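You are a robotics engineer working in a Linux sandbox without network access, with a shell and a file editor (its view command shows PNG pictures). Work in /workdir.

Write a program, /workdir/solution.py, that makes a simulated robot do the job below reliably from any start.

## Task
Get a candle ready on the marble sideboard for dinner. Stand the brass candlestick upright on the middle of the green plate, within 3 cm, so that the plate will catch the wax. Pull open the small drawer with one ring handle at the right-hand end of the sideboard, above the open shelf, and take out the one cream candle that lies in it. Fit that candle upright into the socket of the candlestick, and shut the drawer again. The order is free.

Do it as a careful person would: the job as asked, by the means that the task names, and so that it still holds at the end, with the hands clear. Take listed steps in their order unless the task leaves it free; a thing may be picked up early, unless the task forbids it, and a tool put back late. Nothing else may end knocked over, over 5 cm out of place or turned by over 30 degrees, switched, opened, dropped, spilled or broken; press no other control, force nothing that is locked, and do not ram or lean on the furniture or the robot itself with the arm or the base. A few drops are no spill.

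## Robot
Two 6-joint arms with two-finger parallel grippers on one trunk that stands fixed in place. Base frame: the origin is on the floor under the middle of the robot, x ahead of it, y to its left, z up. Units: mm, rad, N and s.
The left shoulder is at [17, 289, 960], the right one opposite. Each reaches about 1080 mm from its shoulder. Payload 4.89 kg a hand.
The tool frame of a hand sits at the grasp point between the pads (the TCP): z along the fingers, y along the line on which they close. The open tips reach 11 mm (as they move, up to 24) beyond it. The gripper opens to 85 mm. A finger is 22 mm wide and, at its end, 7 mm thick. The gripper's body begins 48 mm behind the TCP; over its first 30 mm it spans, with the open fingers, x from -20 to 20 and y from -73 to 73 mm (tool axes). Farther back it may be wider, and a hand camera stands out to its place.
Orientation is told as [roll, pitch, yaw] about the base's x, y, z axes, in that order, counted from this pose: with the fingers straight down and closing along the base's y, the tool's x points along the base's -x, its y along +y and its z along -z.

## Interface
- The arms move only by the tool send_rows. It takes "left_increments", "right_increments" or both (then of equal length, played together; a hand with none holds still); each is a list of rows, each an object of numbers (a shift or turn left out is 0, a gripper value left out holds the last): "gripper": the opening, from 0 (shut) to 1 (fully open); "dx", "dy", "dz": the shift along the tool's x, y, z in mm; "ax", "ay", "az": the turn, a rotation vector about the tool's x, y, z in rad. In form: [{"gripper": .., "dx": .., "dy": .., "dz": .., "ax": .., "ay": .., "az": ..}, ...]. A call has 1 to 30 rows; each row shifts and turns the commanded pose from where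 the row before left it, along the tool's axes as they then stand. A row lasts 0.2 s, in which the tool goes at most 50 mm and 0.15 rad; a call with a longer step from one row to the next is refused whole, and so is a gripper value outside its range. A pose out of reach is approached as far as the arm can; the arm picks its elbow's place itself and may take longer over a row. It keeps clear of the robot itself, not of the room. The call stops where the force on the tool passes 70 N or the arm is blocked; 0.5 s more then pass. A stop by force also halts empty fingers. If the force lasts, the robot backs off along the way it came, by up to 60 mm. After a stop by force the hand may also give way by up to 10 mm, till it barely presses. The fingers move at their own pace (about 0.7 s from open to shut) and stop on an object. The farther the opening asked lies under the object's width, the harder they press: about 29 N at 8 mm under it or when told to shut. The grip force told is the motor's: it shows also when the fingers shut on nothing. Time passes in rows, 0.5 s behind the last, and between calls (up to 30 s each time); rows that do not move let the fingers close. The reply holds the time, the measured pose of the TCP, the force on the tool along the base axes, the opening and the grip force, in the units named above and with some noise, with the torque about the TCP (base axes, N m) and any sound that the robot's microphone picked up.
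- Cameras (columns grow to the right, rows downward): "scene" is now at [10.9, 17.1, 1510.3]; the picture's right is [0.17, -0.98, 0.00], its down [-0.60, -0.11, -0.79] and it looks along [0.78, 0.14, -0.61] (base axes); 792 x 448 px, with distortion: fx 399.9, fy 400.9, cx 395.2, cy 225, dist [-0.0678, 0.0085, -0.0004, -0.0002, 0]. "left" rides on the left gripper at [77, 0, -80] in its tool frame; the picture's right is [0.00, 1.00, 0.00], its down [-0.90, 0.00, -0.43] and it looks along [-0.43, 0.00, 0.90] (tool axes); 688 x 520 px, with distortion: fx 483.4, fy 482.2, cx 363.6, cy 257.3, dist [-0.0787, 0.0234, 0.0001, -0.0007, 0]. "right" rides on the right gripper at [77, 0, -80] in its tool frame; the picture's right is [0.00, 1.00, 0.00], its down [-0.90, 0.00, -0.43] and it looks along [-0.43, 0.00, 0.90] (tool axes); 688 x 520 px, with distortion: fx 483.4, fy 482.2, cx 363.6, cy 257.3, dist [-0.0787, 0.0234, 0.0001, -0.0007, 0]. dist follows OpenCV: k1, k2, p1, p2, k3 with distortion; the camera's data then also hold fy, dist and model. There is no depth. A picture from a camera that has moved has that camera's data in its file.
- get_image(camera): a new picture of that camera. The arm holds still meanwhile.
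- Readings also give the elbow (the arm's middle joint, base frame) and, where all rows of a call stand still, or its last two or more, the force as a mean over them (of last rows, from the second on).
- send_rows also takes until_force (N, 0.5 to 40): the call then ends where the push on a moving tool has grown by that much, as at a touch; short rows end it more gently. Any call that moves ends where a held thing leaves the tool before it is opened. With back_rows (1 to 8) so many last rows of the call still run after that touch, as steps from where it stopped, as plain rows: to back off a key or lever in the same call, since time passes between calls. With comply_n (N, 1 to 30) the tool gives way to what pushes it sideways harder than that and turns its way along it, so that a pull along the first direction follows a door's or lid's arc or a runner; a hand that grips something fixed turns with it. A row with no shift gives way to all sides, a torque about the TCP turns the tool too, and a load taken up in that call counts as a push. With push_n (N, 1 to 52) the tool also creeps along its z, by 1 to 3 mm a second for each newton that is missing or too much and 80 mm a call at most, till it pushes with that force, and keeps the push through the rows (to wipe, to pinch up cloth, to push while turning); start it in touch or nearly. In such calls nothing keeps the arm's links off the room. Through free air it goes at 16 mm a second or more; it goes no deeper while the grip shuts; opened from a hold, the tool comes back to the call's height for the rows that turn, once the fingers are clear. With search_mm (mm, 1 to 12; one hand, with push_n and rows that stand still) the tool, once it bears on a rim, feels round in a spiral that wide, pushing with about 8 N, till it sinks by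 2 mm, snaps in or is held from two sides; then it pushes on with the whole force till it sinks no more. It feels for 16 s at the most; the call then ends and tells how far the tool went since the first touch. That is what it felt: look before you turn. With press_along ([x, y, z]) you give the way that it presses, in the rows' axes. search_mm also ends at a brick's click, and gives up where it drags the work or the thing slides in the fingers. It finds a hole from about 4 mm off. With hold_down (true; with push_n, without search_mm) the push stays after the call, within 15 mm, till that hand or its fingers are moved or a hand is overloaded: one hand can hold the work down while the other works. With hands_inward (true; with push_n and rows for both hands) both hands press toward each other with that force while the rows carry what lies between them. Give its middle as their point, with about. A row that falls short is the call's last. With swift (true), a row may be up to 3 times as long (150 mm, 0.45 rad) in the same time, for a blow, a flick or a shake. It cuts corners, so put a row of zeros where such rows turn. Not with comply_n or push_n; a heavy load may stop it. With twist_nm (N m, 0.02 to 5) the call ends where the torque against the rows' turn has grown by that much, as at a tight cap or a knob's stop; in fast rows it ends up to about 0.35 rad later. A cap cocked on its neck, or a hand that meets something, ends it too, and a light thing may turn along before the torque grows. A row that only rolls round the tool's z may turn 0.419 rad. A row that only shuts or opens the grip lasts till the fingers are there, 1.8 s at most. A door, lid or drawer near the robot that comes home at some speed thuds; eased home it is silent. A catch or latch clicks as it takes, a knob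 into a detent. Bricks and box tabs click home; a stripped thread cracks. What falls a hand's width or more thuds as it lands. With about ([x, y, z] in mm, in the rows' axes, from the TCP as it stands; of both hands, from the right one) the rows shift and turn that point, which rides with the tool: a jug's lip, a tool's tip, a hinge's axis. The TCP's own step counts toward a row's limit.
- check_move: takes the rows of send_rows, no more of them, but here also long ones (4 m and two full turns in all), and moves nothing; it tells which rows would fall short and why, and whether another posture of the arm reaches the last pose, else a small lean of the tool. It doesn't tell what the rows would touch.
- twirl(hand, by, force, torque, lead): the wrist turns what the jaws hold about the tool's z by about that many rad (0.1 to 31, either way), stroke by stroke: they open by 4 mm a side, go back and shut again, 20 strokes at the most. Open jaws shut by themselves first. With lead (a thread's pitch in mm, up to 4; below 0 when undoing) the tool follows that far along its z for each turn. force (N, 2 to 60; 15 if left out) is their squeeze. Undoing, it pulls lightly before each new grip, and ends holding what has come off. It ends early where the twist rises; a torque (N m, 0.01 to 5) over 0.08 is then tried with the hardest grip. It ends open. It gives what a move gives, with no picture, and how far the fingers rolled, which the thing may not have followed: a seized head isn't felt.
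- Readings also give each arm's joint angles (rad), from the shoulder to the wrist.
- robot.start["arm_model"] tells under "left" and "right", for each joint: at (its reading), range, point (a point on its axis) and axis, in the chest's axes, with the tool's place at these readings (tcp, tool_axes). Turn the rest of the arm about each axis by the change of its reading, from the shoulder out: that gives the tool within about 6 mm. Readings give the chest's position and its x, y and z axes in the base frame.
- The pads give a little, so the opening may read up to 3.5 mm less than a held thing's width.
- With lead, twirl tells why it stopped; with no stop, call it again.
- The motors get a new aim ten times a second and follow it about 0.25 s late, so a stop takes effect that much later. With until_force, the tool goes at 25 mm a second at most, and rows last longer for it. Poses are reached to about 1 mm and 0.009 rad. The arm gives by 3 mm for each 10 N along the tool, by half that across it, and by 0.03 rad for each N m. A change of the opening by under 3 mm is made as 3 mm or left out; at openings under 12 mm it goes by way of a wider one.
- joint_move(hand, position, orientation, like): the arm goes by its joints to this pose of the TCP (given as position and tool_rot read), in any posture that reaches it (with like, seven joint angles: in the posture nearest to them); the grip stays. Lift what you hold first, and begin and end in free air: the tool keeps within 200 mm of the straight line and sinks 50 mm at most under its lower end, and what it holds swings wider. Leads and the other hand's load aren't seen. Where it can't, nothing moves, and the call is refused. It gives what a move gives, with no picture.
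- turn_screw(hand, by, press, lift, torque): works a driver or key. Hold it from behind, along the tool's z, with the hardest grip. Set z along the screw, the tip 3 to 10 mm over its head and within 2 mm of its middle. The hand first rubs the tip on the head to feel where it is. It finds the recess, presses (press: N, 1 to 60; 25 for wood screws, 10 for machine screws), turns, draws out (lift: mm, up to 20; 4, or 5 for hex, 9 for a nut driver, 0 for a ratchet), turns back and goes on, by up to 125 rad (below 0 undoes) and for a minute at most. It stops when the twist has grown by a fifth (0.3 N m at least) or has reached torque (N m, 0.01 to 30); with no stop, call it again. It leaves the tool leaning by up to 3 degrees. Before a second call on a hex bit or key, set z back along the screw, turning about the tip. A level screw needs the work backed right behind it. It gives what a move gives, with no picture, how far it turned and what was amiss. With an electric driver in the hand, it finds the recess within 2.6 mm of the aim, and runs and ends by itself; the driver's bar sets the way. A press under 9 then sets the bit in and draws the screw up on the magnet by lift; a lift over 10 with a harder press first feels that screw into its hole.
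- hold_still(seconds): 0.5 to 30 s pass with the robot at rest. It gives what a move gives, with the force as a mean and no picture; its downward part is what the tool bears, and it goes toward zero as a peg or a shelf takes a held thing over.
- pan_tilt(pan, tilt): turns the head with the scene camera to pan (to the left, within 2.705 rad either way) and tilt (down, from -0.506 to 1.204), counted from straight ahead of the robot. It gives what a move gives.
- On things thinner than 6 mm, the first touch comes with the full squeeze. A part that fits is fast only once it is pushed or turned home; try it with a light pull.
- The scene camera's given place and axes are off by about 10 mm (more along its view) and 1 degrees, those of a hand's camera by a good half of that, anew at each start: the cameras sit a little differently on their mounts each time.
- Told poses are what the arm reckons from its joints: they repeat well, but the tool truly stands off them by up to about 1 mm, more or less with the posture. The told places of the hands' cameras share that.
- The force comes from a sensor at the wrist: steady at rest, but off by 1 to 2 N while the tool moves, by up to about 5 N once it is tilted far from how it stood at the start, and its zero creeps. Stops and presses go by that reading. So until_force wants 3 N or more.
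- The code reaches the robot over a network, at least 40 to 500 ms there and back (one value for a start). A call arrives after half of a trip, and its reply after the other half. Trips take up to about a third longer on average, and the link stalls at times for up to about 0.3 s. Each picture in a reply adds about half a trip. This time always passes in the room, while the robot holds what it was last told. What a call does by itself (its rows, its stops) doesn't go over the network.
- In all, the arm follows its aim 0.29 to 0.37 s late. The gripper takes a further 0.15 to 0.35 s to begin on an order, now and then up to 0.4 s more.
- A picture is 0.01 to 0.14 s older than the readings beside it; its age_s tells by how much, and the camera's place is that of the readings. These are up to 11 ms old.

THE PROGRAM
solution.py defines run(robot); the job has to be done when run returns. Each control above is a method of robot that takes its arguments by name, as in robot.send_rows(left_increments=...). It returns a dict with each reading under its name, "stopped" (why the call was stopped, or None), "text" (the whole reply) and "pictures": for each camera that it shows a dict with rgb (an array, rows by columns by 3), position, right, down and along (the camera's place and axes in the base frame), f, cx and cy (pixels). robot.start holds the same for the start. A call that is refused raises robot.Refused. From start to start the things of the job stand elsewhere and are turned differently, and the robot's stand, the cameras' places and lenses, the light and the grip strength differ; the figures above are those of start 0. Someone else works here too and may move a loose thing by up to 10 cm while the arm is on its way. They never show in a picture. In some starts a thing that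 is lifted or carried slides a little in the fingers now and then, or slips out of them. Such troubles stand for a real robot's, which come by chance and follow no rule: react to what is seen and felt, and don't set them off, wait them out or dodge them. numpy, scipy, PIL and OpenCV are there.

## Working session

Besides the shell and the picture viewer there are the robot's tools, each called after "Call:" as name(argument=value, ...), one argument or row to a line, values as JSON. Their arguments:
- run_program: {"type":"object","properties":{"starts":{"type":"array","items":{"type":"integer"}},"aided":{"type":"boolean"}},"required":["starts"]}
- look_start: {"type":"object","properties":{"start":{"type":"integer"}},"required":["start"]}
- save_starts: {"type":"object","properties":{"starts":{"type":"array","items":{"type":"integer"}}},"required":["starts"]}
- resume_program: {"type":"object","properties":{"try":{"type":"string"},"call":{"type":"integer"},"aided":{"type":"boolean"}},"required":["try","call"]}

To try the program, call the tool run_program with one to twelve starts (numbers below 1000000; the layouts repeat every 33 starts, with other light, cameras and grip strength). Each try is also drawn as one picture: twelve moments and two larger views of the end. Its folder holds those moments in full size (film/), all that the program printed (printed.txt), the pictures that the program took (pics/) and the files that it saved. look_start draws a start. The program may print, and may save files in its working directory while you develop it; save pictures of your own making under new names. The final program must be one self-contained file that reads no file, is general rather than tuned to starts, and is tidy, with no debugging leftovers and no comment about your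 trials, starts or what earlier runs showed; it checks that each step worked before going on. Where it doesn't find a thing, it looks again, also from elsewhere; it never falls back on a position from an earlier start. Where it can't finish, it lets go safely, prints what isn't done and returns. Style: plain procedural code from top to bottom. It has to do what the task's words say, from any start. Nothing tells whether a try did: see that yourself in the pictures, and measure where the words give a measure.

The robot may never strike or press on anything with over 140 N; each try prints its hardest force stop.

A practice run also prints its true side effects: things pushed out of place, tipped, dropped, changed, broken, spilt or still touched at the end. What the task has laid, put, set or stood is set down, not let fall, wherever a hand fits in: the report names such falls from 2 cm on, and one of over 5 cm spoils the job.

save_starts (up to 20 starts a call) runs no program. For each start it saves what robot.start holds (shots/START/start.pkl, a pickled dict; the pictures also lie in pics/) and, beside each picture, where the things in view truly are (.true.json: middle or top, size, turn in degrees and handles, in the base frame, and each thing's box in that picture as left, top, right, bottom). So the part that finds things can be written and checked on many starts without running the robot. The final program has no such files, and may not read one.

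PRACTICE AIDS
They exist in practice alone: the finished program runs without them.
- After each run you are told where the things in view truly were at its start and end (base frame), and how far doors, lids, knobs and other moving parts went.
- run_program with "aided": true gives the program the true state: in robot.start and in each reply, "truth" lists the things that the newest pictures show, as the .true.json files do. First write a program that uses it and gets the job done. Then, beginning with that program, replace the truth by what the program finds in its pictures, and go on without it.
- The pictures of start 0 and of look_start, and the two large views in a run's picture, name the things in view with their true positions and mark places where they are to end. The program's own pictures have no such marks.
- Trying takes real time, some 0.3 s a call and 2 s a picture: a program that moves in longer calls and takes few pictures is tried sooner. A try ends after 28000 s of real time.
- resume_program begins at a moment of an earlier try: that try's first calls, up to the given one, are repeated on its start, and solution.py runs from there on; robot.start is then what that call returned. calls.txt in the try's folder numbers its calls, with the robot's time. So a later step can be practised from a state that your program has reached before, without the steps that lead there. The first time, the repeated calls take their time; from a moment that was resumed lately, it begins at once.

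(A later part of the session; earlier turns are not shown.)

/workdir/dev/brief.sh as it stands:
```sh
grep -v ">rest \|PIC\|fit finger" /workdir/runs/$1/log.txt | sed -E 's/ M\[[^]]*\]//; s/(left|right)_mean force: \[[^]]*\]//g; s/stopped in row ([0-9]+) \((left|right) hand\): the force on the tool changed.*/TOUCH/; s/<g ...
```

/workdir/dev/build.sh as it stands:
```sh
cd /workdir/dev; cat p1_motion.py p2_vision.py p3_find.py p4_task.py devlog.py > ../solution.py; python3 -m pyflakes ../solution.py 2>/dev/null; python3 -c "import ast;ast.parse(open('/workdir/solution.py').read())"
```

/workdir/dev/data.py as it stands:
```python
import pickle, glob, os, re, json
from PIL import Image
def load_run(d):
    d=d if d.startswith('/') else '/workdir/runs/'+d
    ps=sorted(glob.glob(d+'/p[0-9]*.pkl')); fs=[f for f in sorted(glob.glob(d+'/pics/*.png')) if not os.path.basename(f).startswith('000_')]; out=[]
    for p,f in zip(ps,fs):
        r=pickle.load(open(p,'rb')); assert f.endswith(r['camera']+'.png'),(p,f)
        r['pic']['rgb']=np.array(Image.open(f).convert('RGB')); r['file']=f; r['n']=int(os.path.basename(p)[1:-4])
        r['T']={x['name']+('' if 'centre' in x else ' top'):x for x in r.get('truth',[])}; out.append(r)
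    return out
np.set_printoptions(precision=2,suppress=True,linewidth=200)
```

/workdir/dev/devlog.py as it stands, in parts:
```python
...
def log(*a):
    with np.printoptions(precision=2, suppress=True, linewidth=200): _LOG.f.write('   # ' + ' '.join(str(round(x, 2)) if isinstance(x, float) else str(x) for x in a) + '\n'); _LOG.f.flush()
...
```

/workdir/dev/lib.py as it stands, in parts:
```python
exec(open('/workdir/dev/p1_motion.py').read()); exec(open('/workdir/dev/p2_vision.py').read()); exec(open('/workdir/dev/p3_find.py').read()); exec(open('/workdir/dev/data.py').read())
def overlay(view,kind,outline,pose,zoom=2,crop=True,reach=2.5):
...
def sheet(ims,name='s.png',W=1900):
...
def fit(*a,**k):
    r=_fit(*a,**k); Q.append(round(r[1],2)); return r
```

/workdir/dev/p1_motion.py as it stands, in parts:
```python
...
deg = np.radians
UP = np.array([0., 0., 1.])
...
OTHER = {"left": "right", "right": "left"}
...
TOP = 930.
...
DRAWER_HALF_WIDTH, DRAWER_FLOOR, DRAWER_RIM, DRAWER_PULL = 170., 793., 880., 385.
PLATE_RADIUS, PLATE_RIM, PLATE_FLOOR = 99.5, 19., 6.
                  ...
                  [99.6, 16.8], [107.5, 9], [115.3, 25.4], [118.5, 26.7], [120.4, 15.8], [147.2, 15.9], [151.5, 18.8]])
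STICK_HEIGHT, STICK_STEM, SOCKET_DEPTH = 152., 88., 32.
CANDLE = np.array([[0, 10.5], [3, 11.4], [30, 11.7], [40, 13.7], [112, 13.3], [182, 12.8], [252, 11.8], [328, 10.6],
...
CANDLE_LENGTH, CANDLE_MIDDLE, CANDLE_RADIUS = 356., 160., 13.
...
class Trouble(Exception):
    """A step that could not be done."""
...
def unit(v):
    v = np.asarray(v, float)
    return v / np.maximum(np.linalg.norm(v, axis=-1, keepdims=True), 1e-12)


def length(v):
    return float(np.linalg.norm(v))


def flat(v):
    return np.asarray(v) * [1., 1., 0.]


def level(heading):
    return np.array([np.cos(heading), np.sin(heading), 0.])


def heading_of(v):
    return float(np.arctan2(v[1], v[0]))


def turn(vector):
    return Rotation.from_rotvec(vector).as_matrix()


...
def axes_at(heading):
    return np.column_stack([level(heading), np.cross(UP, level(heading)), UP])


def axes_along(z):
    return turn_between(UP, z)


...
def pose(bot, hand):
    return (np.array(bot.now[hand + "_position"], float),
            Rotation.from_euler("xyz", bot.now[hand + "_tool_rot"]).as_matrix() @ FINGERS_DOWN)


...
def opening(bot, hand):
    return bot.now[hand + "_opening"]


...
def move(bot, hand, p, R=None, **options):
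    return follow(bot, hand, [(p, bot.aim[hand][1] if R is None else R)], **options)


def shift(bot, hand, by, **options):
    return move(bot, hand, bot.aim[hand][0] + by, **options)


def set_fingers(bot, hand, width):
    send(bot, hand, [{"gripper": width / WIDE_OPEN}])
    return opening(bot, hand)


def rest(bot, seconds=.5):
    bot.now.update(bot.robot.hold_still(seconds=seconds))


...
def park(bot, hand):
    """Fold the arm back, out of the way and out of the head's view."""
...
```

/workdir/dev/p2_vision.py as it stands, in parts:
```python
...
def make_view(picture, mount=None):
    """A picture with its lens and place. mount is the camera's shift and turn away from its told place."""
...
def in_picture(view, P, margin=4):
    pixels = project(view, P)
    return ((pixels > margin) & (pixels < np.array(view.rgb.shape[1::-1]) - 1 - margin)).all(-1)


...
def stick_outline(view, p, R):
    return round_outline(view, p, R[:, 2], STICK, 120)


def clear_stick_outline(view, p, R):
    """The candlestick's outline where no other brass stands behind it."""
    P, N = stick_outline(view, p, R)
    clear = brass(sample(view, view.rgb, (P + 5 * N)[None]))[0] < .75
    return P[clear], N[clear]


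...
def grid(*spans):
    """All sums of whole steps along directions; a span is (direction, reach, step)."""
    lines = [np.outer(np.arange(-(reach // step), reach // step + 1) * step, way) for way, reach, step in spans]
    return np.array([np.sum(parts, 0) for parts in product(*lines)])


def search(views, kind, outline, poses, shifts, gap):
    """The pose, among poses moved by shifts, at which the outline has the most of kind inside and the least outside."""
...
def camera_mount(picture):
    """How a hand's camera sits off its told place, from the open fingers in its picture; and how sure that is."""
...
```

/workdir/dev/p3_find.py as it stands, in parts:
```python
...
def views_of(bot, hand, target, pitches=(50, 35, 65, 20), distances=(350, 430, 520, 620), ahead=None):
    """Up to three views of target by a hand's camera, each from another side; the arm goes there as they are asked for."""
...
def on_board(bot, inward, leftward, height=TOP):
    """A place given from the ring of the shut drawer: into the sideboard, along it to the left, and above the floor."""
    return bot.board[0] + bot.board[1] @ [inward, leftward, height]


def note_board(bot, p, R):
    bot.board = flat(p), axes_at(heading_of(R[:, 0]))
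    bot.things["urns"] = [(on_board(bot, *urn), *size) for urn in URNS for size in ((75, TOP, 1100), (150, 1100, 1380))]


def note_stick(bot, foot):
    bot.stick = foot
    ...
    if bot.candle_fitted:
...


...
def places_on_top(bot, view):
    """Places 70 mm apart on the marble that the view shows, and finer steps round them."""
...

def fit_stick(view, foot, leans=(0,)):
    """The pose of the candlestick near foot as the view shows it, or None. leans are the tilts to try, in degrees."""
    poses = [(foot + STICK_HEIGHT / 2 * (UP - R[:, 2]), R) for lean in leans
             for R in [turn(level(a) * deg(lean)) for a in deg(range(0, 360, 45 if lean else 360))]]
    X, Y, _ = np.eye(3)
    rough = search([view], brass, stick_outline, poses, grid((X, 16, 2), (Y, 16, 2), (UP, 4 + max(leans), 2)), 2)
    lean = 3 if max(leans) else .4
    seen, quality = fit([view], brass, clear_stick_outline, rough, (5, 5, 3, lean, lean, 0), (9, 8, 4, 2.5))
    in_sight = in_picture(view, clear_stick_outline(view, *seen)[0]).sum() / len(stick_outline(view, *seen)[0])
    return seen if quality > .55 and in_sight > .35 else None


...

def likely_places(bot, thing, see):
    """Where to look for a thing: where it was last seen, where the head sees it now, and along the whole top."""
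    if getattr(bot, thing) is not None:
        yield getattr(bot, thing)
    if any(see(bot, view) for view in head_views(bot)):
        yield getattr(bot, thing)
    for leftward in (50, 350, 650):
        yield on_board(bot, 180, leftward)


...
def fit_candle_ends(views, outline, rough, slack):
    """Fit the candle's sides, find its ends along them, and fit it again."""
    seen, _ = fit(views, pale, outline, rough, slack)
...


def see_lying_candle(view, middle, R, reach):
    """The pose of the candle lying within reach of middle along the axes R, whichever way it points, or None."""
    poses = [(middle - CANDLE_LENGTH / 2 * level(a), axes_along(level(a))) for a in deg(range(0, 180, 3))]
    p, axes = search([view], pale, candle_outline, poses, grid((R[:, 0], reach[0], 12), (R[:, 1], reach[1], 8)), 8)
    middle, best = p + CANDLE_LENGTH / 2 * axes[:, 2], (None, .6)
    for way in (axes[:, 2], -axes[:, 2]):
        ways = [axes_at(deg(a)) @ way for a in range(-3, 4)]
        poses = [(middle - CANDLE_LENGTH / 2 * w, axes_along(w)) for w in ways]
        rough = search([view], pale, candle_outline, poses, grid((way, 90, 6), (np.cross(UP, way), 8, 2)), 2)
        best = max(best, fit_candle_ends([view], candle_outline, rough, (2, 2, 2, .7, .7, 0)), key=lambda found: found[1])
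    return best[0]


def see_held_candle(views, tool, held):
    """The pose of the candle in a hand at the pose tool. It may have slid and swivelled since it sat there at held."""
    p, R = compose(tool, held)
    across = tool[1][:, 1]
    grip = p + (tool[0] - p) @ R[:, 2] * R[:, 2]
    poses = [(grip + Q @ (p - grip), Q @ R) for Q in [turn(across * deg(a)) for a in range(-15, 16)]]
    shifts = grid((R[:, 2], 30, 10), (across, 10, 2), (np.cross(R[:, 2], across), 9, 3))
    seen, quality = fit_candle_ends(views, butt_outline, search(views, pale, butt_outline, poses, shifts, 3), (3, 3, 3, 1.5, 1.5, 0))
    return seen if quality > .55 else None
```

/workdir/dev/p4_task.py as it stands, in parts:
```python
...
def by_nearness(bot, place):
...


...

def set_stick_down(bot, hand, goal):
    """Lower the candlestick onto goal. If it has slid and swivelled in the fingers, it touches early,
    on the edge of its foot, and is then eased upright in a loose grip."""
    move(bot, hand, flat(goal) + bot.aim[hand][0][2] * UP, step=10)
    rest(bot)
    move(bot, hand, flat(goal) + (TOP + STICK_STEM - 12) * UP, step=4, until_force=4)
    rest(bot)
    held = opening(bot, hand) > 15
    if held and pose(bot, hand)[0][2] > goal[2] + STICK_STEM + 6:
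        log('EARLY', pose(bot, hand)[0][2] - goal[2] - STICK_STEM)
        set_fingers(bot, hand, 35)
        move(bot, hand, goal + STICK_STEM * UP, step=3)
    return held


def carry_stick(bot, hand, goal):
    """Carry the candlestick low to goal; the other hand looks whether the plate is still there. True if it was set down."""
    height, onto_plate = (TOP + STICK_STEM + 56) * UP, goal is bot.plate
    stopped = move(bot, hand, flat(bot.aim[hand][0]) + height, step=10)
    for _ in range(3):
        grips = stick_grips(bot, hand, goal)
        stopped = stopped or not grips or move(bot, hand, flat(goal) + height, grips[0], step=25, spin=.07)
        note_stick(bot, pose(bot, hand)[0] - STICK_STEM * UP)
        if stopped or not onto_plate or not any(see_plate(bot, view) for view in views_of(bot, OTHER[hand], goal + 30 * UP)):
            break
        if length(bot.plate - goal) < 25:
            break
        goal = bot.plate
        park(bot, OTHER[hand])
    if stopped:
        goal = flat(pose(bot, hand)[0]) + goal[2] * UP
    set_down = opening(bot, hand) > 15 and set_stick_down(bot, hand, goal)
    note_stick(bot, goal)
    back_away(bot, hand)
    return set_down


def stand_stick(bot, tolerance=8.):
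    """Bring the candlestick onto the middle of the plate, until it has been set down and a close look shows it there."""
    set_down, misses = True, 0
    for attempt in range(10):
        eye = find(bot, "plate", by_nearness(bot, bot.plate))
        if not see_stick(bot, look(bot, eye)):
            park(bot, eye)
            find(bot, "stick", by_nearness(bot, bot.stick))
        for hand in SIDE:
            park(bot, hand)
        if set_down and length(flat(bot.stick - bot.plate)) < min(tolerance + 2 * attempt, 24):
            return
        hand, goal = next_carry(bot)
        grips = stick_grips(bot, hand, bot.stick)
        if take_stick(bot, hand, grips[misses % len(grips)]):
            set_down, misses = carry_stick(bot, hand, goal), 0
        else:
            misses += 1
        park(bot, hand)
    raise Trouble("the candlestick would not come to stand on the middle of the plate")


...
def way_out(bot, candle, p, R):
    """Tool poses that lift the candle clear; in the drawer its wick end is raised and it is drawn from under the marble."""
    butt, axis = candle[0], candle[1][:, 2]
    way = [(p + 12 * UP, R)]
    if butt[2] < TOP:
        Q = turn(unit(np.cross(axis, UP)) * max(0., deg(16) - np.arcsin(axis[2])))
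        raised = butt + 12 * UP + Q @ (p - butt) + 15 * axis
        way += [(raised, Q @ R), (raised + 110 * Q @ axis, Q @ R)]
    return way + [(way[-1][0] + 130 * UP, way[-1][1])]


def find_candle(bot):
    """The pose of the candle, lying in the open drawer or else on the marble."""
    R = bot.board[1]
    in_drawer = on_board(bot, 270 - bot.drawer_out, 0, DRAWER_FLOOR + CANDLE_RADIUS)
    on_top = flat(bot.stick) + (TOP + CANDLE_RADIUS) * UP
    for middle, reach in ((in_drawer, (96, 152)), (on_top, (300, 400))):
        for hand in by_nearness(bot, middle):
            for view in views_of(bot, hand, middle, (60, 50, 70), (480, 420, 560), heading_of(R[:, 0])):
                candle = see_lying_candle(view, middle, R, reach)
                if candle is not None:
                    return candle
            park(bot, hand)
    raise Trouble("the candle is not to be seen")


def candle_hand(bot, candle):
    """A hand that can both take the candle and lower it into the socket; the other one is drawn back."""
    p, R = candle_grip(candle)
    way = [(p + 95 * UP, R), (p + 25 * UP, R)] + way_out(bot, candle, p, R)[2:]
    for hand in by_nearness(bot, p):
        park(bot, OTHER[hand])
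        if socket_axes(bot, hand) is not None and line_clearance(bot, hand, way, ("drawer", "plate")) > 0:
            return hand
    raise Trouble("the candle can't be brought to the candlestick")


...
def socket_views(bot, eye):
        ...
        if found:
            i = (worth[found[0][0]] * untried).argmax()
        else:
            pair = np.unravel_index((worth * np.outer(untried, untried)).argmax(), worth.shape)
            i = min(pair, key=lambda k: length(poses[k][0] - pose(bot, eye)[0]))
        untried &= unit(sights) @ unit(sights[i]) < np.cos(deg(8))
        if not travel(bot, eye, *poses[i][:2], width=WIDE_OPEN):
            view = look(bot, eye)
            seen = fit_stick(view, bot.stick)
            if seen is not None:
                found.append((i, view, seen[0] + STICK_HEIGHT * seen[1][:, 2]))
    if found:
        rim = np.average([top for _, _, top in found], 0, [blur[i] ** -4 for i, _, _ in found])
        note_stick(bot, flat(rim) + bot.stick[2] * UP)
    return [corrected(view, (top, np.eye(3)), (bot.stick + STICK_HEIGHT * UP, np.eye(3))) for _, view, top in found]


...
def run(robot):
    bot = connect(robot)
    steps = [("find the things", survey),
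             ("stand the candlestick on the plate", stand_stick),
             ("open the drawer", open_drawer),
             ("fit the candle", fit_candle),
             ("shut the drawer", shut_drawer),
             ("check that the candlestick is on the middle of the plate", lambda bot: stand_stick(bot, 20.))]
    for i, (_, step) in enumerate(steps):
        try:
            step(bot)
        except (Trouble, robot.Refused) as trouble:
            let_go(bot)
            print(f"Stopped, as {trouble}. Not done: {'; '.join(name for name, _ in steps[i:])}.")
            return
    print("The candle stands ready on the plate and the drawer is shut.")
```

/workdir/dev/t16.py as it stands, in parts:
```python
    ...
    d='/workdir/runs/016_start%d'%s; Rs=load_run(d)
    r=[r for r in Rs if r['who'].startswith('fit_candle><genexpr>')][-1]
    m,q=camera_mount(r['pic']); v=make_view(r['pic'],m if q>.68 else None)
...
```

```bash
cd /workdir; sh dev/brief.sh 018_start11 170 | sed 's/stand_stick>//g; s/fit_candle>//; s/insert_candle>//g' | grep -v "travel\|# miss" | sed -n 14,140p
```

```text
27 carry_stick>carry_stick>move t62 l [895.9, 27.2, 1073.9] F[1.4, -0.4, -7.6] op25.2/33.6  
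   # fit plate 0.77 [896.24  26.84 930.52] err [1.24 1.84 0.52]
31 carry_stick>carry_stick>set_stick_down>set_stick_down>move t70 l [917.6, 13.7, 1074.0] F[1.5, -0.9, -8.2] op25.2/33.7  
33 carry_stick>carry_stick>set_stick_down>set_stick_down>move t75 l [917.2, 14.0, 1030.3] F[0.8, 0.0, -5.7] op25.2/33.7 {'until_force': 4} TOUCH
   # EARLY 6.5
35 carry_stick>carry_stick>set_stick_down>set_stick_down>set_fingers t77 l [917.4, 14.2, 1030.3] F[0.9, 0.5, -3.7] op34.9/0.7   
36 carry_stick>carry_stick>set_stick_down>set_stick_down>move t79 l [918.6, 14.1, 1024.8] F[2.9, 1.5, -0.3] op35.2/1.1  
37 carry_stick>carry_stick>back_away>set_fingers t80 l [918.5, 13.4, 1023.9] F[2.0, -0.6, -1.6] op85.2/0.0   
38 carry_stick>carry_stick>back_away t83 l [803.5, 49.4, 1073.0] F[2.5, -1.0, -2.3] op85.2/0.0  
   # fit clear_stick 0.69 [923.81  21.03 936.99] err [ 2.12  1.78 -3.06]
   # fit ring 0.88 [ 703.53 -144.58  832.31] err 
48 open_drawer t113 r [689.9, -143.2, 837.8] F[-2.6, 1.2, 3.0] op75.1/0.1  
49 open_drawer>set_fingers t115 r [689.7, -144.9, 837.9] F[-4.4, -5.2, 3.2] op55.6/34.0   
50 open_drawer t117 r [666.3, -145.0, 854.8] F[-3.1, -3.8, 0.4] op55.6/34.0  
51 open_drawer t123 r [290.4, -145.1, 863.4] F[4.2, -7.5, 4.6] op55.6/33.6  
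52 open_drawer>set_fingers t125 r [290.3, -145.1, 863.0] F[-0.2, 0.4, 1.1] op75.1/0.0   
53 open_drawer>shift>move t127 r [289.0, -143.3, 1022.7] F[0.2, 1.0, 0.9] op75.1/0.0  
   # fit candle 0.56 [ 440.62 -182.4   806.53] err [24.59  1.44  3.62]
   # fit candle 0.54 [ 437.43 -181.95  807.05] err [21.36  1.72  5.95]
   # fit candle 0.97 [ 771.11 -182.92  806.18] err [-0.89  1.09 -0.36]
   # fit candle 0.98 [ 770.6  -182.86  806.68] err [-1.4   1.11 -0.25]
   # fit candle 0.99 [ 772.45 -182.87  806.27] err [ 0.45  1.02 -0.32]
61 take_candle>take_candle>move t141 r [612.4, -181.7, 836.1] F[-0.9, 0.9, 0.6] op50.0/0.0  
63 take_candle>take_candle>move t144 r [611.5, -181.9, 817.9] F[-0.5, 0.9, 2.2] op50.0/0.6 {'until_force': 4} TOUCH
65 take_candle>take_candle>shift>move t147 r [611.6, -181.9, 822.2] F[-0.3, 1.0, 0.8] op50.0/0.1  
66 take_candle>take_candle>set_fingers t149 r [611.5, -181.9, 822.2] F[-0.1, 0.9, 1.7] op23.1/33.8   
67 take_candle>take_candle t153 r [502.3, -181.5, 909.4] F[-0.1, 1.4, -1.5] op23.1/33.8  
68 take_candle>take_candle>move t155 r [502.2, -181.7, 1039.2] F[0.2, 1.2, -2.1] op23.1/33.3  
   # fit clear_stick 0.63 [926.12  20.85 937.42] err [ 5.51  1.6  -2.6 ]
   # fit clear_stick 0.63 [922.63  20.73 938.23] err [ 1.02  0.28 -1.82]
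   # fit butt 0.7 [ 927.09   19.02 1125.  ] err [ 4.61 -1.09 -7.01]
   # fit butt 0.82 [ 926.89   19.15 1129.47] err [ 4.78 -1.09 -2.54]
   # candle over socket [ 6.73 -1.94 41.47] [0.29 0.57] held [-154.34    4.17   59.09] [ 0.97  0.   -0.25]
77 hold_over_socket>shift>move t182 r [913.6, 6.9, 1293.8] F[-0.6, 3.1, 1.1] op23.1/33.6   
78 hold_over_socket>move t182 r [907.3, 7.4, 1294.2] F[-0.8, 2.8, 0.6] op23.1/34.1  
79 hold_over_socket>shift>move t185 r [907.8, 6.8, 1260.3] F[-0.5, 2.9, 1.7] op23.1/34.1 {'until_force': 5} 
   # fit clear_stick 0.67 [922.56  20.81 938.12] err [ 0.62  0.53 -1.94]
   # fit clear_stick 0.55 [927.23  21.36 936.84] err [ 7.18  1.78 -3.17]
   # fit butt 0.76 [ 921.85   20.38 1094.97] err [ 5.5  -0.4  -4.03]
   # fit butt 0.74 [ 921.86   20.35 1094.96] err [ 5.58 -0.61 -4.04]
   # candle over socket [ 0.95 -0.87  6.96] [0.23 0.01] held [-155.27    5.46   59.52] [ 0.97 -0.   -0.25]
86 hold_over_socket>shift>move t195 r [907.6, 7.2, 1260.3] F[-0.6, 3.3, 1.0] op23.1/33.6   
87 hold_over_socket>move t196 r [906.6, 8.0, 1260.7] F[-0.2, 3.4, 1.1] op23.1/33.8  
88 hold_over_socket>shift>move t197 r [906.8, 8.1, 1256.9] F[-1.2, 3.5, 1.7] op23.1/34.3 {'until_force': 5} 
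90 lower_into_socket>lower_into_socket>steer>shift>move t200 r [905.0, 7.9, 1256.5] F[-0.9, 3.6, 1.5] op23.1/34.2  
92 lower_into_socket>lower_into_socket>shift>move t206 r [905.3, 8.1, 1221.3] F[-0.8, 3.1, 3.9] op23.1/33.6 {'until_force': 4} TOUC
   # nudge 0 depth 31.8 [  0.3    0.04 -31.8 ] stopped in row 21 (r
94 lower_into_socket>lower_into_socket>shift>move t209 r [904.4, 8.0, 1221.0] F[-1.2, 4.2, 4.5] op23.1/33.9 {'until_force': 10} TOU
   # nudge 0 depth 32.01 [  0.18   0.15 -32.01] stopped in row 6 (ri
96 back_away>set_fingers t212 r [905.6, 8.2, 1220.6] F[-0.3, 2.9, 3.2] op84.8/0.0   
97 back_away t214 r [837.1, -97.6, 1252.2] F[-1.3, 3.7, 1.8] op84.8/0.1  
   # fit clear_stick 0.69 [926.53  19.11 936.21] err [ 7.36 -0.92 -3.8 ]
   # fit fitted 0.8 [ 922.85   19.49 1056.69] err 
104 shut_drawer>move t235 r [284.4, -75.9, 863.7] F[-0.3, 1.3, 1.3] op0.0/22.4 {'until_force': 8} 
105 shut_drawer t252 r [674.1, -75.2, 846.2] F[-5.6, 2.0, 2.8] op0.0/24.2 {'until_force': 25} 
106 shut_drawer>move t259 r [686.9, -74.5, 847.0] F[-3.3, 1.0, 3.9] op0.0/24.1 {'until_force': 15} heard: thud TOUCH
107 shut_drawer>shift>move t260 r [627.0, -75.0, 876.9] F[-2.2, 1.3, 3.2] op0.0/22.8  
   # fit ring 0.89 [ 702.91 -144.49  832.25] err 
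   # fit plate 0.92 [896.43  26.9  928.34] err [ 1.43  1.9  -1.66]
   # fit clear_stick 0.52 [923.96  20.49 936.51] err [ 3.94  0.79 -3.51]
   # fit clear_stick 0.84 [922.77  21.6  939.19] err [ 0.21  2.64 -0.96]
   # fit clear_stick 0.77 [921.6   21.18 939.4 ] err [ 2.43  1.33 -0.61]
121 take_stick>move t296 l [866.1, 34.9, 1044.9] F[1.8, -1.1, -2.0] op85.2/0.0  
   # fit clear_stick 0.24 [944.89  11.01 935.7 ] err [27.06 -8.38 -4.3 ]
   # fit clear_stick 0.36 [928.09  19.26 939.94] err [13.55 -2.26 -0.15]
124 take_stick>move t301 l [802.3, 56.3, 1079.7] F[2.4, -0.9, -2.0] op85.2/0.1  
   # fit plate 0.93 [896.43  27.1  928.27] err [ 1.43  2.1  -1.73]
   # fit clear_stick 0.6 [923.82  20.77 936.92] err [ 3.72  1.1  -3.11]
   # fit clear_stick 0.57 [925.85  20.39 940.02] err [7.44 1.13 0.02]
135 take_stick>move t329 l [869.1, 27.5, 1037.2] F[1.2, -0.3, -1.5] op85.2/0.0  
   # fit clear_stick 0.35 [972.92   9.   934.98] err [ 55.09 -10.27  -5.03]
   # fit clear_stick 0.42 [964.99  15.48 938.4 ] err [53.25 -3.66 -1.86]
138 take_stick>move t334 l [800.8, 36.2, 1069.7] F[2.1, -0.7, -2.3] op85.2/0.1  
   # fit plate 0.96 [896.54  27.04 928.07] err [ 1.54  2.04 -1.93]
   # fit clear_stick 0.62 [923.87  20.8  937.1 ] err [ 3.88  1.04 -2.93]
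   # fit clear_stick 0.53 [925.78  19.33 939.83] err [ 6.98 -1.5  -0.17]
   # fit clear_stick 0.8 [923.48  20.75 939.38] err [ 1.41  1.65 -0.73]
149 take_stick>move t364 l [867.5, 47.1, 1045.7] F[1.6, -0.4, -1.4] op85.2/0.1  
   # fit clear_stick 0.3 [946.31   5.18 934.5 ] err [ 28.22 -14.51  -5.5 ]
   # fit clear_stick 0.3 [957.24  -0.67 930.72] err [ 31.02 -15.89  -9.88]
152 take_stick>move t371 l [813.9, 74.8, 1069.3] F[2.4, -0.7, -1.9] op85.2/0.1  
   # fit plate 0.93 [896.49  26.88 928.39] err [ 1.49  1.88 -1.61]
   # fit clear_stick 0.57 [924.07  20.42 936.94] err [ 3.96  0.77 -3.09]
   # fit clear_stick 0.48 [925.61  20.44 940.2 ] err [7.31 1.45 0.19]
   # fit clear_stick 0.81 [925.8   20.5  939.48] err [ 0.26  1.77 -0.91]
163 take_stick>move t402 l [859.9, 19.1, 1046.0] F[1.7, 0.1, -2.0] op85.2/0.1  
   # fit clear_stick 0.26 [951.53  23.63 936.57] err [33.41  4.22 -3.43]
   # fit clear_stick 0.38 [951.8   23.52 934.31] err [27.04  3.48 -5.99]
166 take_stick>move t407 l [799.7, 14.8, 1069.0] F[2.4, -0.3, -2.2] op85.2/0.1  
   # fit plate 0.94 [896.39  27.34 928.16] err [ 1.39  2.34 -1.84]
   # fit clear_stick 0.57 [924.14  20.92 936.65] err [ 4.07  1.16 -3.38]
   # fit clear_stick 0.78 [922.06  21.89 939.39] err [ 1.65  1.29 -0.65]
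177 take_stick>move t436 l [873.7, 54.5, 1036.4] F[1.4, -0.7, -1.2] op85.2/0.0  
   # fit clear_stick 0.28 [956.19  -8.82 935.2 ] err [ 37.54 -29.37  -4.8 ]
   # fit clear_stick 0.27 [944.15   4.32 938.36] err [ 41.62 -30.67  -4.76]
180 take_stick>move t441 l [825.7, 93.4, 1068.9] F[1.9, -0.8, -1.5] op85.2/0.1  
   # fit plate 0.92 [896.35  27.15 928.15] err [ 1.35  2.15 -1.85]
   # fit clear_stick 0.62 [923.59  21.   937.25] err [ 3.43  1.29 -2.78]
   # fit clear_stick 0.37 [936.21  23.9  938.24] err [17.63  5.66 -1.78]
   # fit clear_stick 0.58 [925.93  20.68 940.4 ] err [6.95 2.96 0.36]
191 take_stick>move t474 l [870.3, 6.6, 1046.7] F[1.2, -0.3, -1.5] op85.2/0.0  
   # fit clear_stick 0.34 [952.5   28.41 936.2 ] err [34.3  8.6 -3.8]
   # fit clear_stick 0.36 [946.58  25.8  937.77] err [25.64  6.82 -2.3 ]
194 take_stick>move t480 l [805.2, -14.8, 1069.1] F[2.1, 0.0, -1.8] op85.2/0.1  
   # fit plate 0.94 [896.61  26.76 928.41] err [ 1.61  1.76 -1.59]
   # fit clear_stick 0.58 [924.07  20.49 937.17] err [ 4.03  0.82 -2.86]
   # fit clear_stick 0.26 [945.5  -14.37 929.92] err [ 26.39 -34.65 -10.09]
   # fit clear_stick 0.84 [923.27  21.11 939.36] err [ 0.93  1.55 -0.77]
205 take_stick>move t511 l [883.0, 64.8, 1046.3] F[1.6, -0.7, -1.0] op85.2/0.1  
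   # fit clear_stick 0.26 [940.52  -7.06 934.58] err [ 21.09 -27.81  -5.44]
   # fit clear_stick 0.29 [932.65   8.66 938.86] err [ 13.06 -14.33  -1.21]
208 take_stick>move t516 l [846.6, 116.1, 1068.8] F[2.3, -1.9, -1.6] op85.2/0.0  
   # fit plate 0.91 [896.56  27.01 928.38] err [ 1.56  2.01 -1.62]
   # fit clear_stick 0.53 [924.18  20.47 936.72] err [ 4.25  0.85 -3.31]
   # fit clear_stick 0.81 [922.76  21.67 939.2 ] err [ 0.23  2.69 -0.94]
   # cpu 65.93
```

```bash
cd /workdir; cat > dev/t17.py <<'EOF'
exec(open('/workdir/dev/lib.py').read())
ims=[]
for d in ('017_start2','017_start0'):
    for r in load_run(d):
        if 'carry' in r['who']:
            h=OTHER[r['camera']]; print(d,r['n'],r[h+'_position'],r[h+'_tool_rot'],r['T'].get('brass candlestick')); ims.append(r['pic']['rgb'][:,:,::-1])
sheet(ims[:4],W=1400)
EOF
python3 dev/t17.py
```

```text
017_start2 56 [1013.2, -251.2, 1072.2] [0.009, -1.187, 0.035] {'name': 'brass candlestick', 'centre': [1010.0, -251.0, 1045.0], 'size': [108.0, 105.0, 152.0], 'yaw': -138.0, 'tilt': 20, 'foot_top_z': [948.0, 1143.0]}
017_start2 62 [952.3, -202.8, 1072.4] [-0.004, -1.183, 0.108] {'name': 'brass candlestick', 'centre': [949.0, -203.0, 1046.0], 'size': [108.0, 105.0, 152.0], 'yaw': -135.0, 'tilt': 20, 'foot_top_z': [948.0, 1143.0]}
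017_start0 32 [844.2, 98.1, 1073.3] [-0.003, -1.188, -0.255] {'name': 'brass candlestick', 'centre': [848.0, 97.0, 1052.0], 'size': [108.0, 105.0, 152.0], 'yaw': 21.0, 'tilt': 6, 'foot_top_z': [969.0, 1135.0]}
```

View /workdir/dev/s.png

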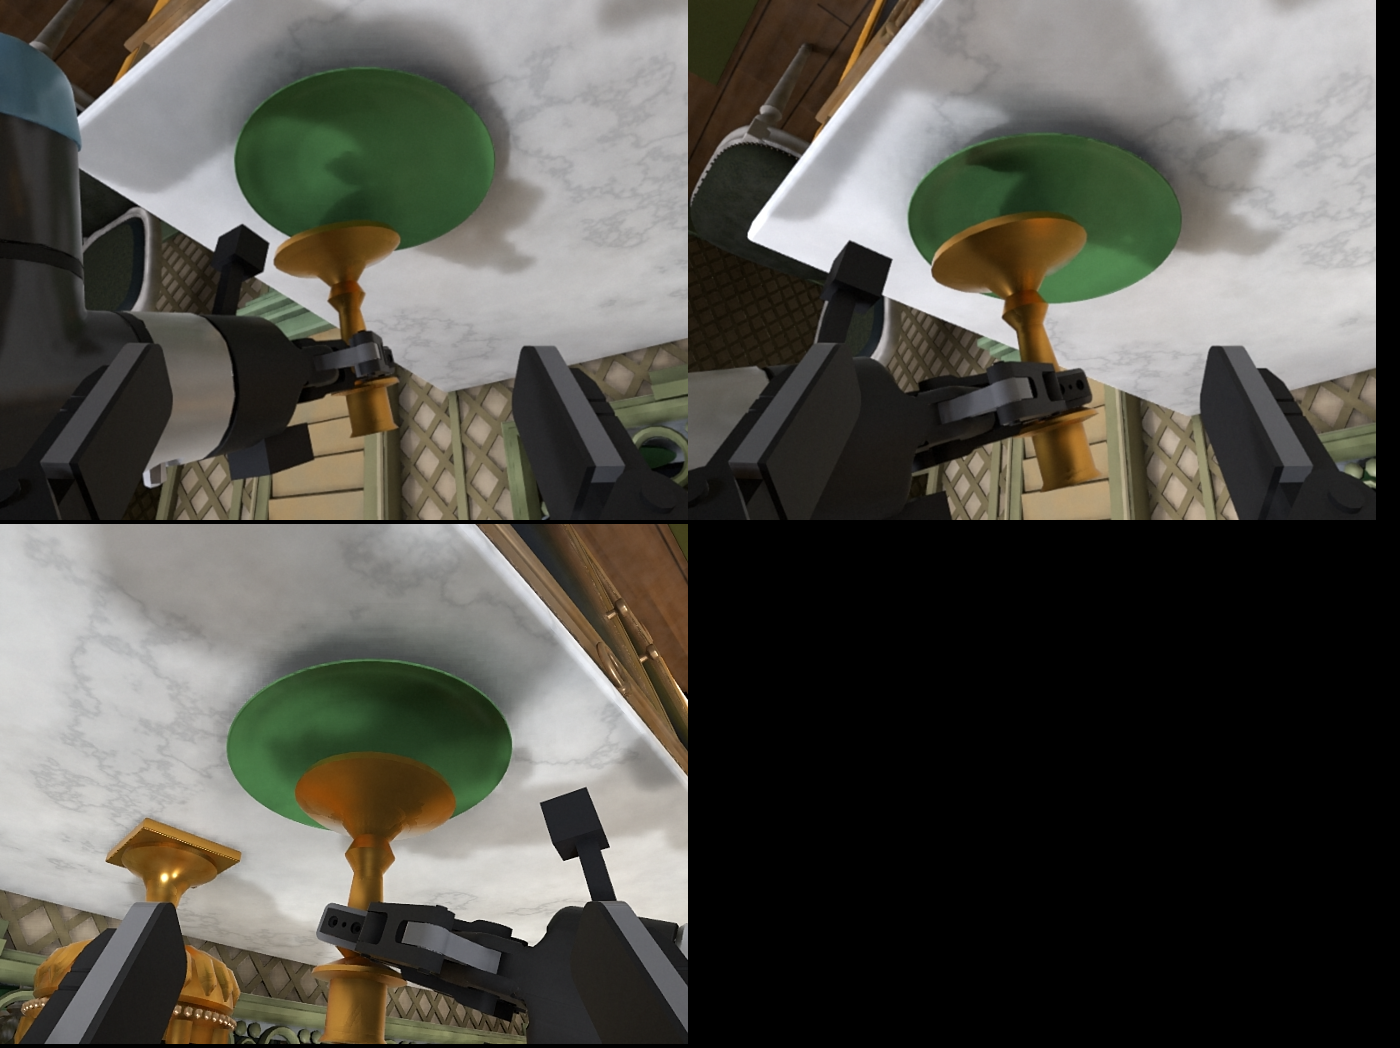

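```bash
cd /workdir/dev; cp p3_find.py /tmp/p3.bak2; cp p4_task.py /tmp/p4.bak2; python3 - <<'EOF'
def sub(f,a,b):
    s=open(f).read(); assert s.count(a)==1,(f,a,s.count(a)); open(f,'w').write(s.replace(a,b))
def block(f,a,b,new):
    s=open(f).read(); i=s.index(a); j=s.index(b,i); open(f,'w').write(s[:i]+new+s[j:])
sub('p1_motion.py','STICK_HEIGHT, STICK_STEM, SOCKET_DEPTH = 152., 88., 32.','STICK_HEIGHT, STICK_STEM, FOOT_RADIUS, SOCKET_DEPTH = 152., 88., 53., 32.')
f='p3_find.py'
block(f,'def fit_stick(','def likely_places','''def stances(bot, p):
    """The poses in which the candlestick may stand with its stem over p: upright or, on the plate's rim, leaning."""
    away = np.inf if bot.plate is None else length(flat(p - bot.plate))
    if not 12 < away < PLATE_RADIUS + FOOT_RADIUS:
        return [(flat(p) + (TOP + PLATE_FLOOR * (away < PLATE_RADIUS)) * UP, np.eye(3))]
    return [(flat(p - STICK_STEM * R[:, 2]) + (TOP + PLATE_FLOOR + FOOT_RADIUS * length(R[:2, 2])) * UP, R)
            for R in (turn(unit(np.cross(UP, bot.plate - p)) * deg(lean)) for lean in range(-12, 13, 2))]


def fit_stick(bot, view, p):
    """The pose of the candlestick near p as the view shows it, or None."""
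    X, Y, _ = np.eye(3)
    rough = search([view], brass, stick_outline, stances(bot, p), grid((X, 16, 2), (Y, 16, 2), (UP, 4, 2)), 2)
    seen, quality = fit([view], brass, clear_stick_outline, rough, (5, 5, 3, .5, .5, 0), (9, 8, 4, 2.5))
    in_sight = in_picture(view, clear_stick_outline(view, *seen)[0]).sum() / len(stick_outline(view, *seen)[0])
    return seen if quality > .55 and in_sight > .35 else None


def see_stick(bot, view):
    """Find the candlestick on the marble or on the plate."""
    poses, shifts = places_on_top(bot, view)
    seen = fit_stick(bot, view, search([view], brass, stick_outline, poses, shifts, 4)[0]) if poses else None
    if seen is None and bot.stick is not None:
        seen = fit_stick(bot, view, bot.stick)
    if seen is not None:
        foot = seen[0] + STICK_STEM * (seen[1][:, 2] - UP)
        possible = stances(bot, foot)
        note_stick(bot, possible[0][0] if len(possible) == 1 else foot)
    return seen is not None


''')
block(f,'def see_lying_candle(','def see_held_candle','''def fit_lying_candle(view, middle, R, reach):
    """The pose and quality of the candle's best fit, whichever way it points, within reach of middle in the plane of R."""
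    poses = [(middle - CANDLE_LENGTH / 2 * R @ level(a), axes_along(R @ level(a))) for a in deg(range(0, 180, 3))]
    p, axes = search([view], pale, candle_outline, poses, grid((R[:, 0], reach[0], 12), (R[:, 1], reach[1], 8)), 8)
    middle, fits = p + CANDLE_LENGTH / 2 * axes[:, 2], []
    for way in (axes[:, 2], -axes[:, 2]):
        ways = [turn(R[:, 2] * deg(a)) @ way for a in range(-3, 4)]
        poses = [(middle - CANDLE_LENGTH / 2 * w, axes_along(w)) for w in ways]
        rough = search([view], pale, candle_outline, poses, grid((way, 90, 6), (np.cross(R[:, 2], way), 8, 2)), 2)
        fits.append(fit_candle_ends([view], candle_outline, rough, (2, 2, 2, .7, .7, 0)))
    return max(fits, key=lambda found: found[1])


''')
f='p4_task.py'
s=open(f).read().replace('fit_stick(view, bot.stick)','fit_stick(bot, view, bot.stick)'); open(f,'w').write(s)
block(f,'def set_stick_down(','def carry_stick','''def lower_stick(bot, hand, goal):
    """Lower the candlestick over goal until it touches. Returns how much too early it did."""
    move(bot, hand, flat(goal) + bot.aim[hand][0][2] * UP, step=10)
    rest(bot)
    move(bot, hand, flat(goal) + (TOP + STICK_STEM - 12) * UP, step=4, until_force=4)
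    rest(bot)
    return pose(bot, hand)[0][2] - goal[2] - STICK_STEM


def set_stick_down(bot, hand, goal):
    """Set the candlestick on goal. If it has slid and swivelled in the fingers, it touches early, on the edge of
    its foot. It is then eased upright in a loose grip, from a little farther back, since it settles ahead of the hand."""
    early = lower_stick(bot, hand, goal)
    held = opening(bot, hand) > 15
    if held and early > 6:
        log('EARLY', early)
        goal = goal - .4 * min(early, 30) * unit(flat(bot.aim[hand][1][:, 2]))
        shift(bot, hand, 8 * UP, step=4)
        lower_stick(bot, hand, goal)
        set_fingers(bot, hand, 35)
        move(bot, hand, goal + STICK_STEM * UP, step=3)
    return held


''')
sub(f,'min(tolerance + 2 * attempt, 24)','min(tolerance + 1.5 * attempt, 20)')
sub(f,'stand_stick(bot, 20.)','stand_stick(bot, 17.)')
sub(f,'''        raised = butt + 12 * UP + Q @ (p - butt) + 15 * axis
        way += [(raised, Q @ R), (raised + 110 * Q @ axis, Q @ R)]
''','''        raised = butt + 12 * UP + Q @ (p - butt) + 15 * axis
        draw = max(0., (butt - bot.board[0]) @ bot.board[1][:, 0] + 42)
        way += [(raised, Q @ R), (raised + draw * Q @ axis, Q @ R)]
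''')
block(f,'def find_candle(','def candle_hand','''def find_candle(bot):
    """The pose of the candle: lying in the open drawer, leaning on the drawer's front, or lying on the marble."""
    R = bot.board[1]
    lying = on_board(bot, 270 - bot.drawer_out, 0, DRAWER_FLOOR + CANDLE_RADIUS), R, (96, 152)
    leaning = on_board(bot, 160 - bot.drawer_out, 0, DRAWER_FLOOR + 63), R @ turn([0, deg(16), 0]), (48, 152)
    on_top = flat(bot.stick) + (TOP + CANDLE_RADIUS) * UP, R, (300, 400)
    for beds in ([lying, leaning], [on_top]):
        middle = beds[0][0]
        for hand in by_nearness(bot, middle):
            for view in views_of(bot, hand, middle, (60, 50, 70), (480, 420, 560), heading_of(R[:, 0])):
                candle, quality = max((fit_lying_candle(view, *bed) for bed in beds), key=lambda found: found[1])
                if quality > .6:
                    return candle
            park(bot, hand)
    raise Trouble("the candle is not to be seen")


''')
EOF
cat > t18.py <<'EOF'
exec(open('/workdir/dev/lib.py').read())
from multiprocessing import Pool
def job(d):
    out=[]; Rs=load_run(d); L=open(d+'/log.txt').read()
    ring=np.array([l for l in L.split('\n') if 'fit ring' in l][1].split('[')[1].split(']')[0].split(),float)
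    s=int(d.split('start')[-1]); ang=deg(45) if s%33==27 else 0
    bot=Record(things={},drawer_out=385.); note_board(bot,ring,axes_at(ang)); M={}
    for r in Rs:
        c=r['camera']
        if c!='scene' and r[c+'_opening']>84 and M.get(c,(0,0))[1]<.93: M[c]=max(M.get(c,(None,.68)),camera_mount(r['pic']),key=lambda x:x[1])
        if 'find_candle' in r['who']:
            v=make_view(r['pic'],M[c][0]); R=bot.board[1]
            a=fit_lying_candle(v,on_board(bot,270-385,0,806),R,(96,152)); b=fit_lying_candle(v,on_board(bot,160-385,0,856),R@turn([0,deg(16),0]),(48,152))
            T=r['T'].get('spare candle',{}).get('centre')
            out.append('%s lying %.2f leaning %.2f butt-in %.0f'%(d[-11:],a[1],b[1],(a[0][0]-ring)@R[:,0])+('' if T is None else ' err %s %s'%(a[0][0]+178*a[0][1][:,2]-T,b[0][0]+178*b[0][1][:,2]-T)))
    return out
with Pool(2) as P:
    for o in P.map(job,sorted(d for d in glob.glob('/workdir/runs/01[678]_*') if not d.endswith('018_start6'))): print(*o,sep='\n')
EOF
OMP_NUM_THREADS=1 python3 t18.py
```

```text
016_start42 lying 0.99 leaning 0.92 butt-in 69
016_start50 lying 0.97 leaning 0.84 butt-in 67
016_start52 lying 0.97 leaning 0.87 butt-in 68
016_start53 lying 0.90 leaning 0.78 butt-in 64
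016_start55 lying 0.99 leaning 0.94 butt-in 67
016_start57 lying 0.95 leaning 0.81 butt-in 64
016_start58 lying 0.99 leaning 0.94 butt-in 67
016_start59 lying 0.99 leaning 0.94 butt-in 68
016_start60 lying 0.98 leaning 0.85 butt-in 69
016_start61 lying 0.97 leaning 0.88 butt-in 66
016_start62 lying 0.96 leaning 0.83 butt-in 67
016_start63 lying 0.99 leaning 0.91 butt-in 67
/017_start0 lying 0.99 leaning 0.90 butt-in 66 err [-2.88 -0.21 -0.61] [33.37  0.24  5.2 ]
/017_start1 lying 0.98 leaning 0.86 butt-in 66 err [-2.15 -0.02 -0.96] [24.81  0.59  7.  ]
017_start10 lying 0.99 leaning 0.92 butt-in 67 err [-0.52 -0.18 -0.33] [49.17  0.06  2.58]
/017_start2 lying 0.99 leaning 0.89 butt-in 68 err [-0.64 -0.92  0.27] [30.13 -0.37  7.92]
/017_start5 lying 0.99 leaning 0.94 butt-in 67 err [-0.45 -0.73  0.25] [49.22 -0.65  2.77]
/017_start5 lying 0.98 leaning 0.90 butt-in 54 err [-1.75 -1.15 -0.05] [42.13 -0.81  6.47]
/017_start8 lying 0.98 leaning 0.94 butt-in 66 err [-2.04  1.15  0.9 ] [47.59  1.38  3.18]
/017_start8 lying 0.97 leaning 0.87 butt-in 64 err [-2.48  0.72  0.44] [47.93 -0.2   2.16]
018_start11 lying 0.98 leaning 0.84 butt-in 67 err [-1.39  1.11 -0.25] [37.85  1.42  4.33]
018_start13 lying 0.99 leaning 0.94 butt-in 67 err [-1.71 -1.13 -0.48] [45.61 -0.86  3.89]
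018_start13 lying 0.99 leaning 0.94 butt-in 61 err [-2.07 -1.5  -0.74] [43.73 -1.14  4.12]
018_start13 lying 0.99 leaning 0.93 butt-in 55 err [-2.6  -0.92 -1.17] [40.91 -0.55  5.98]
018_start13 lying 0.97 leaning 0.88 butt-in 51 err [-1.43 -1.16 -2.9 ] [39.98 -0.49  3.74]
/018_start3 lying 0.99 leaning 0.90 butt-in 66 err [-1.86  0.55 -0.61] [33.79  1.    4.47]
/018_start3 lying 0.98 leaning 0.94 butt-in 67 err [-1.65  0.71 -0.71] [47.81  1.05  2.88]
/018_start4 lying 0.99 leaning 0.92 butt-in 69 err [-1.51  1.62 -0.49] [43.42  2.18  5.21]
/018_start4 lying 0.84 leaning 0.92 butt-in -394 err [  5.54  -6.22 -52.29] [-2.62  0.8   1.77]
/018_start7 lying 0.97 leaning 0.87 butt-in 64 err [-3.82  1.37 -0.65] [41.07  1.87  5.7 ]
```

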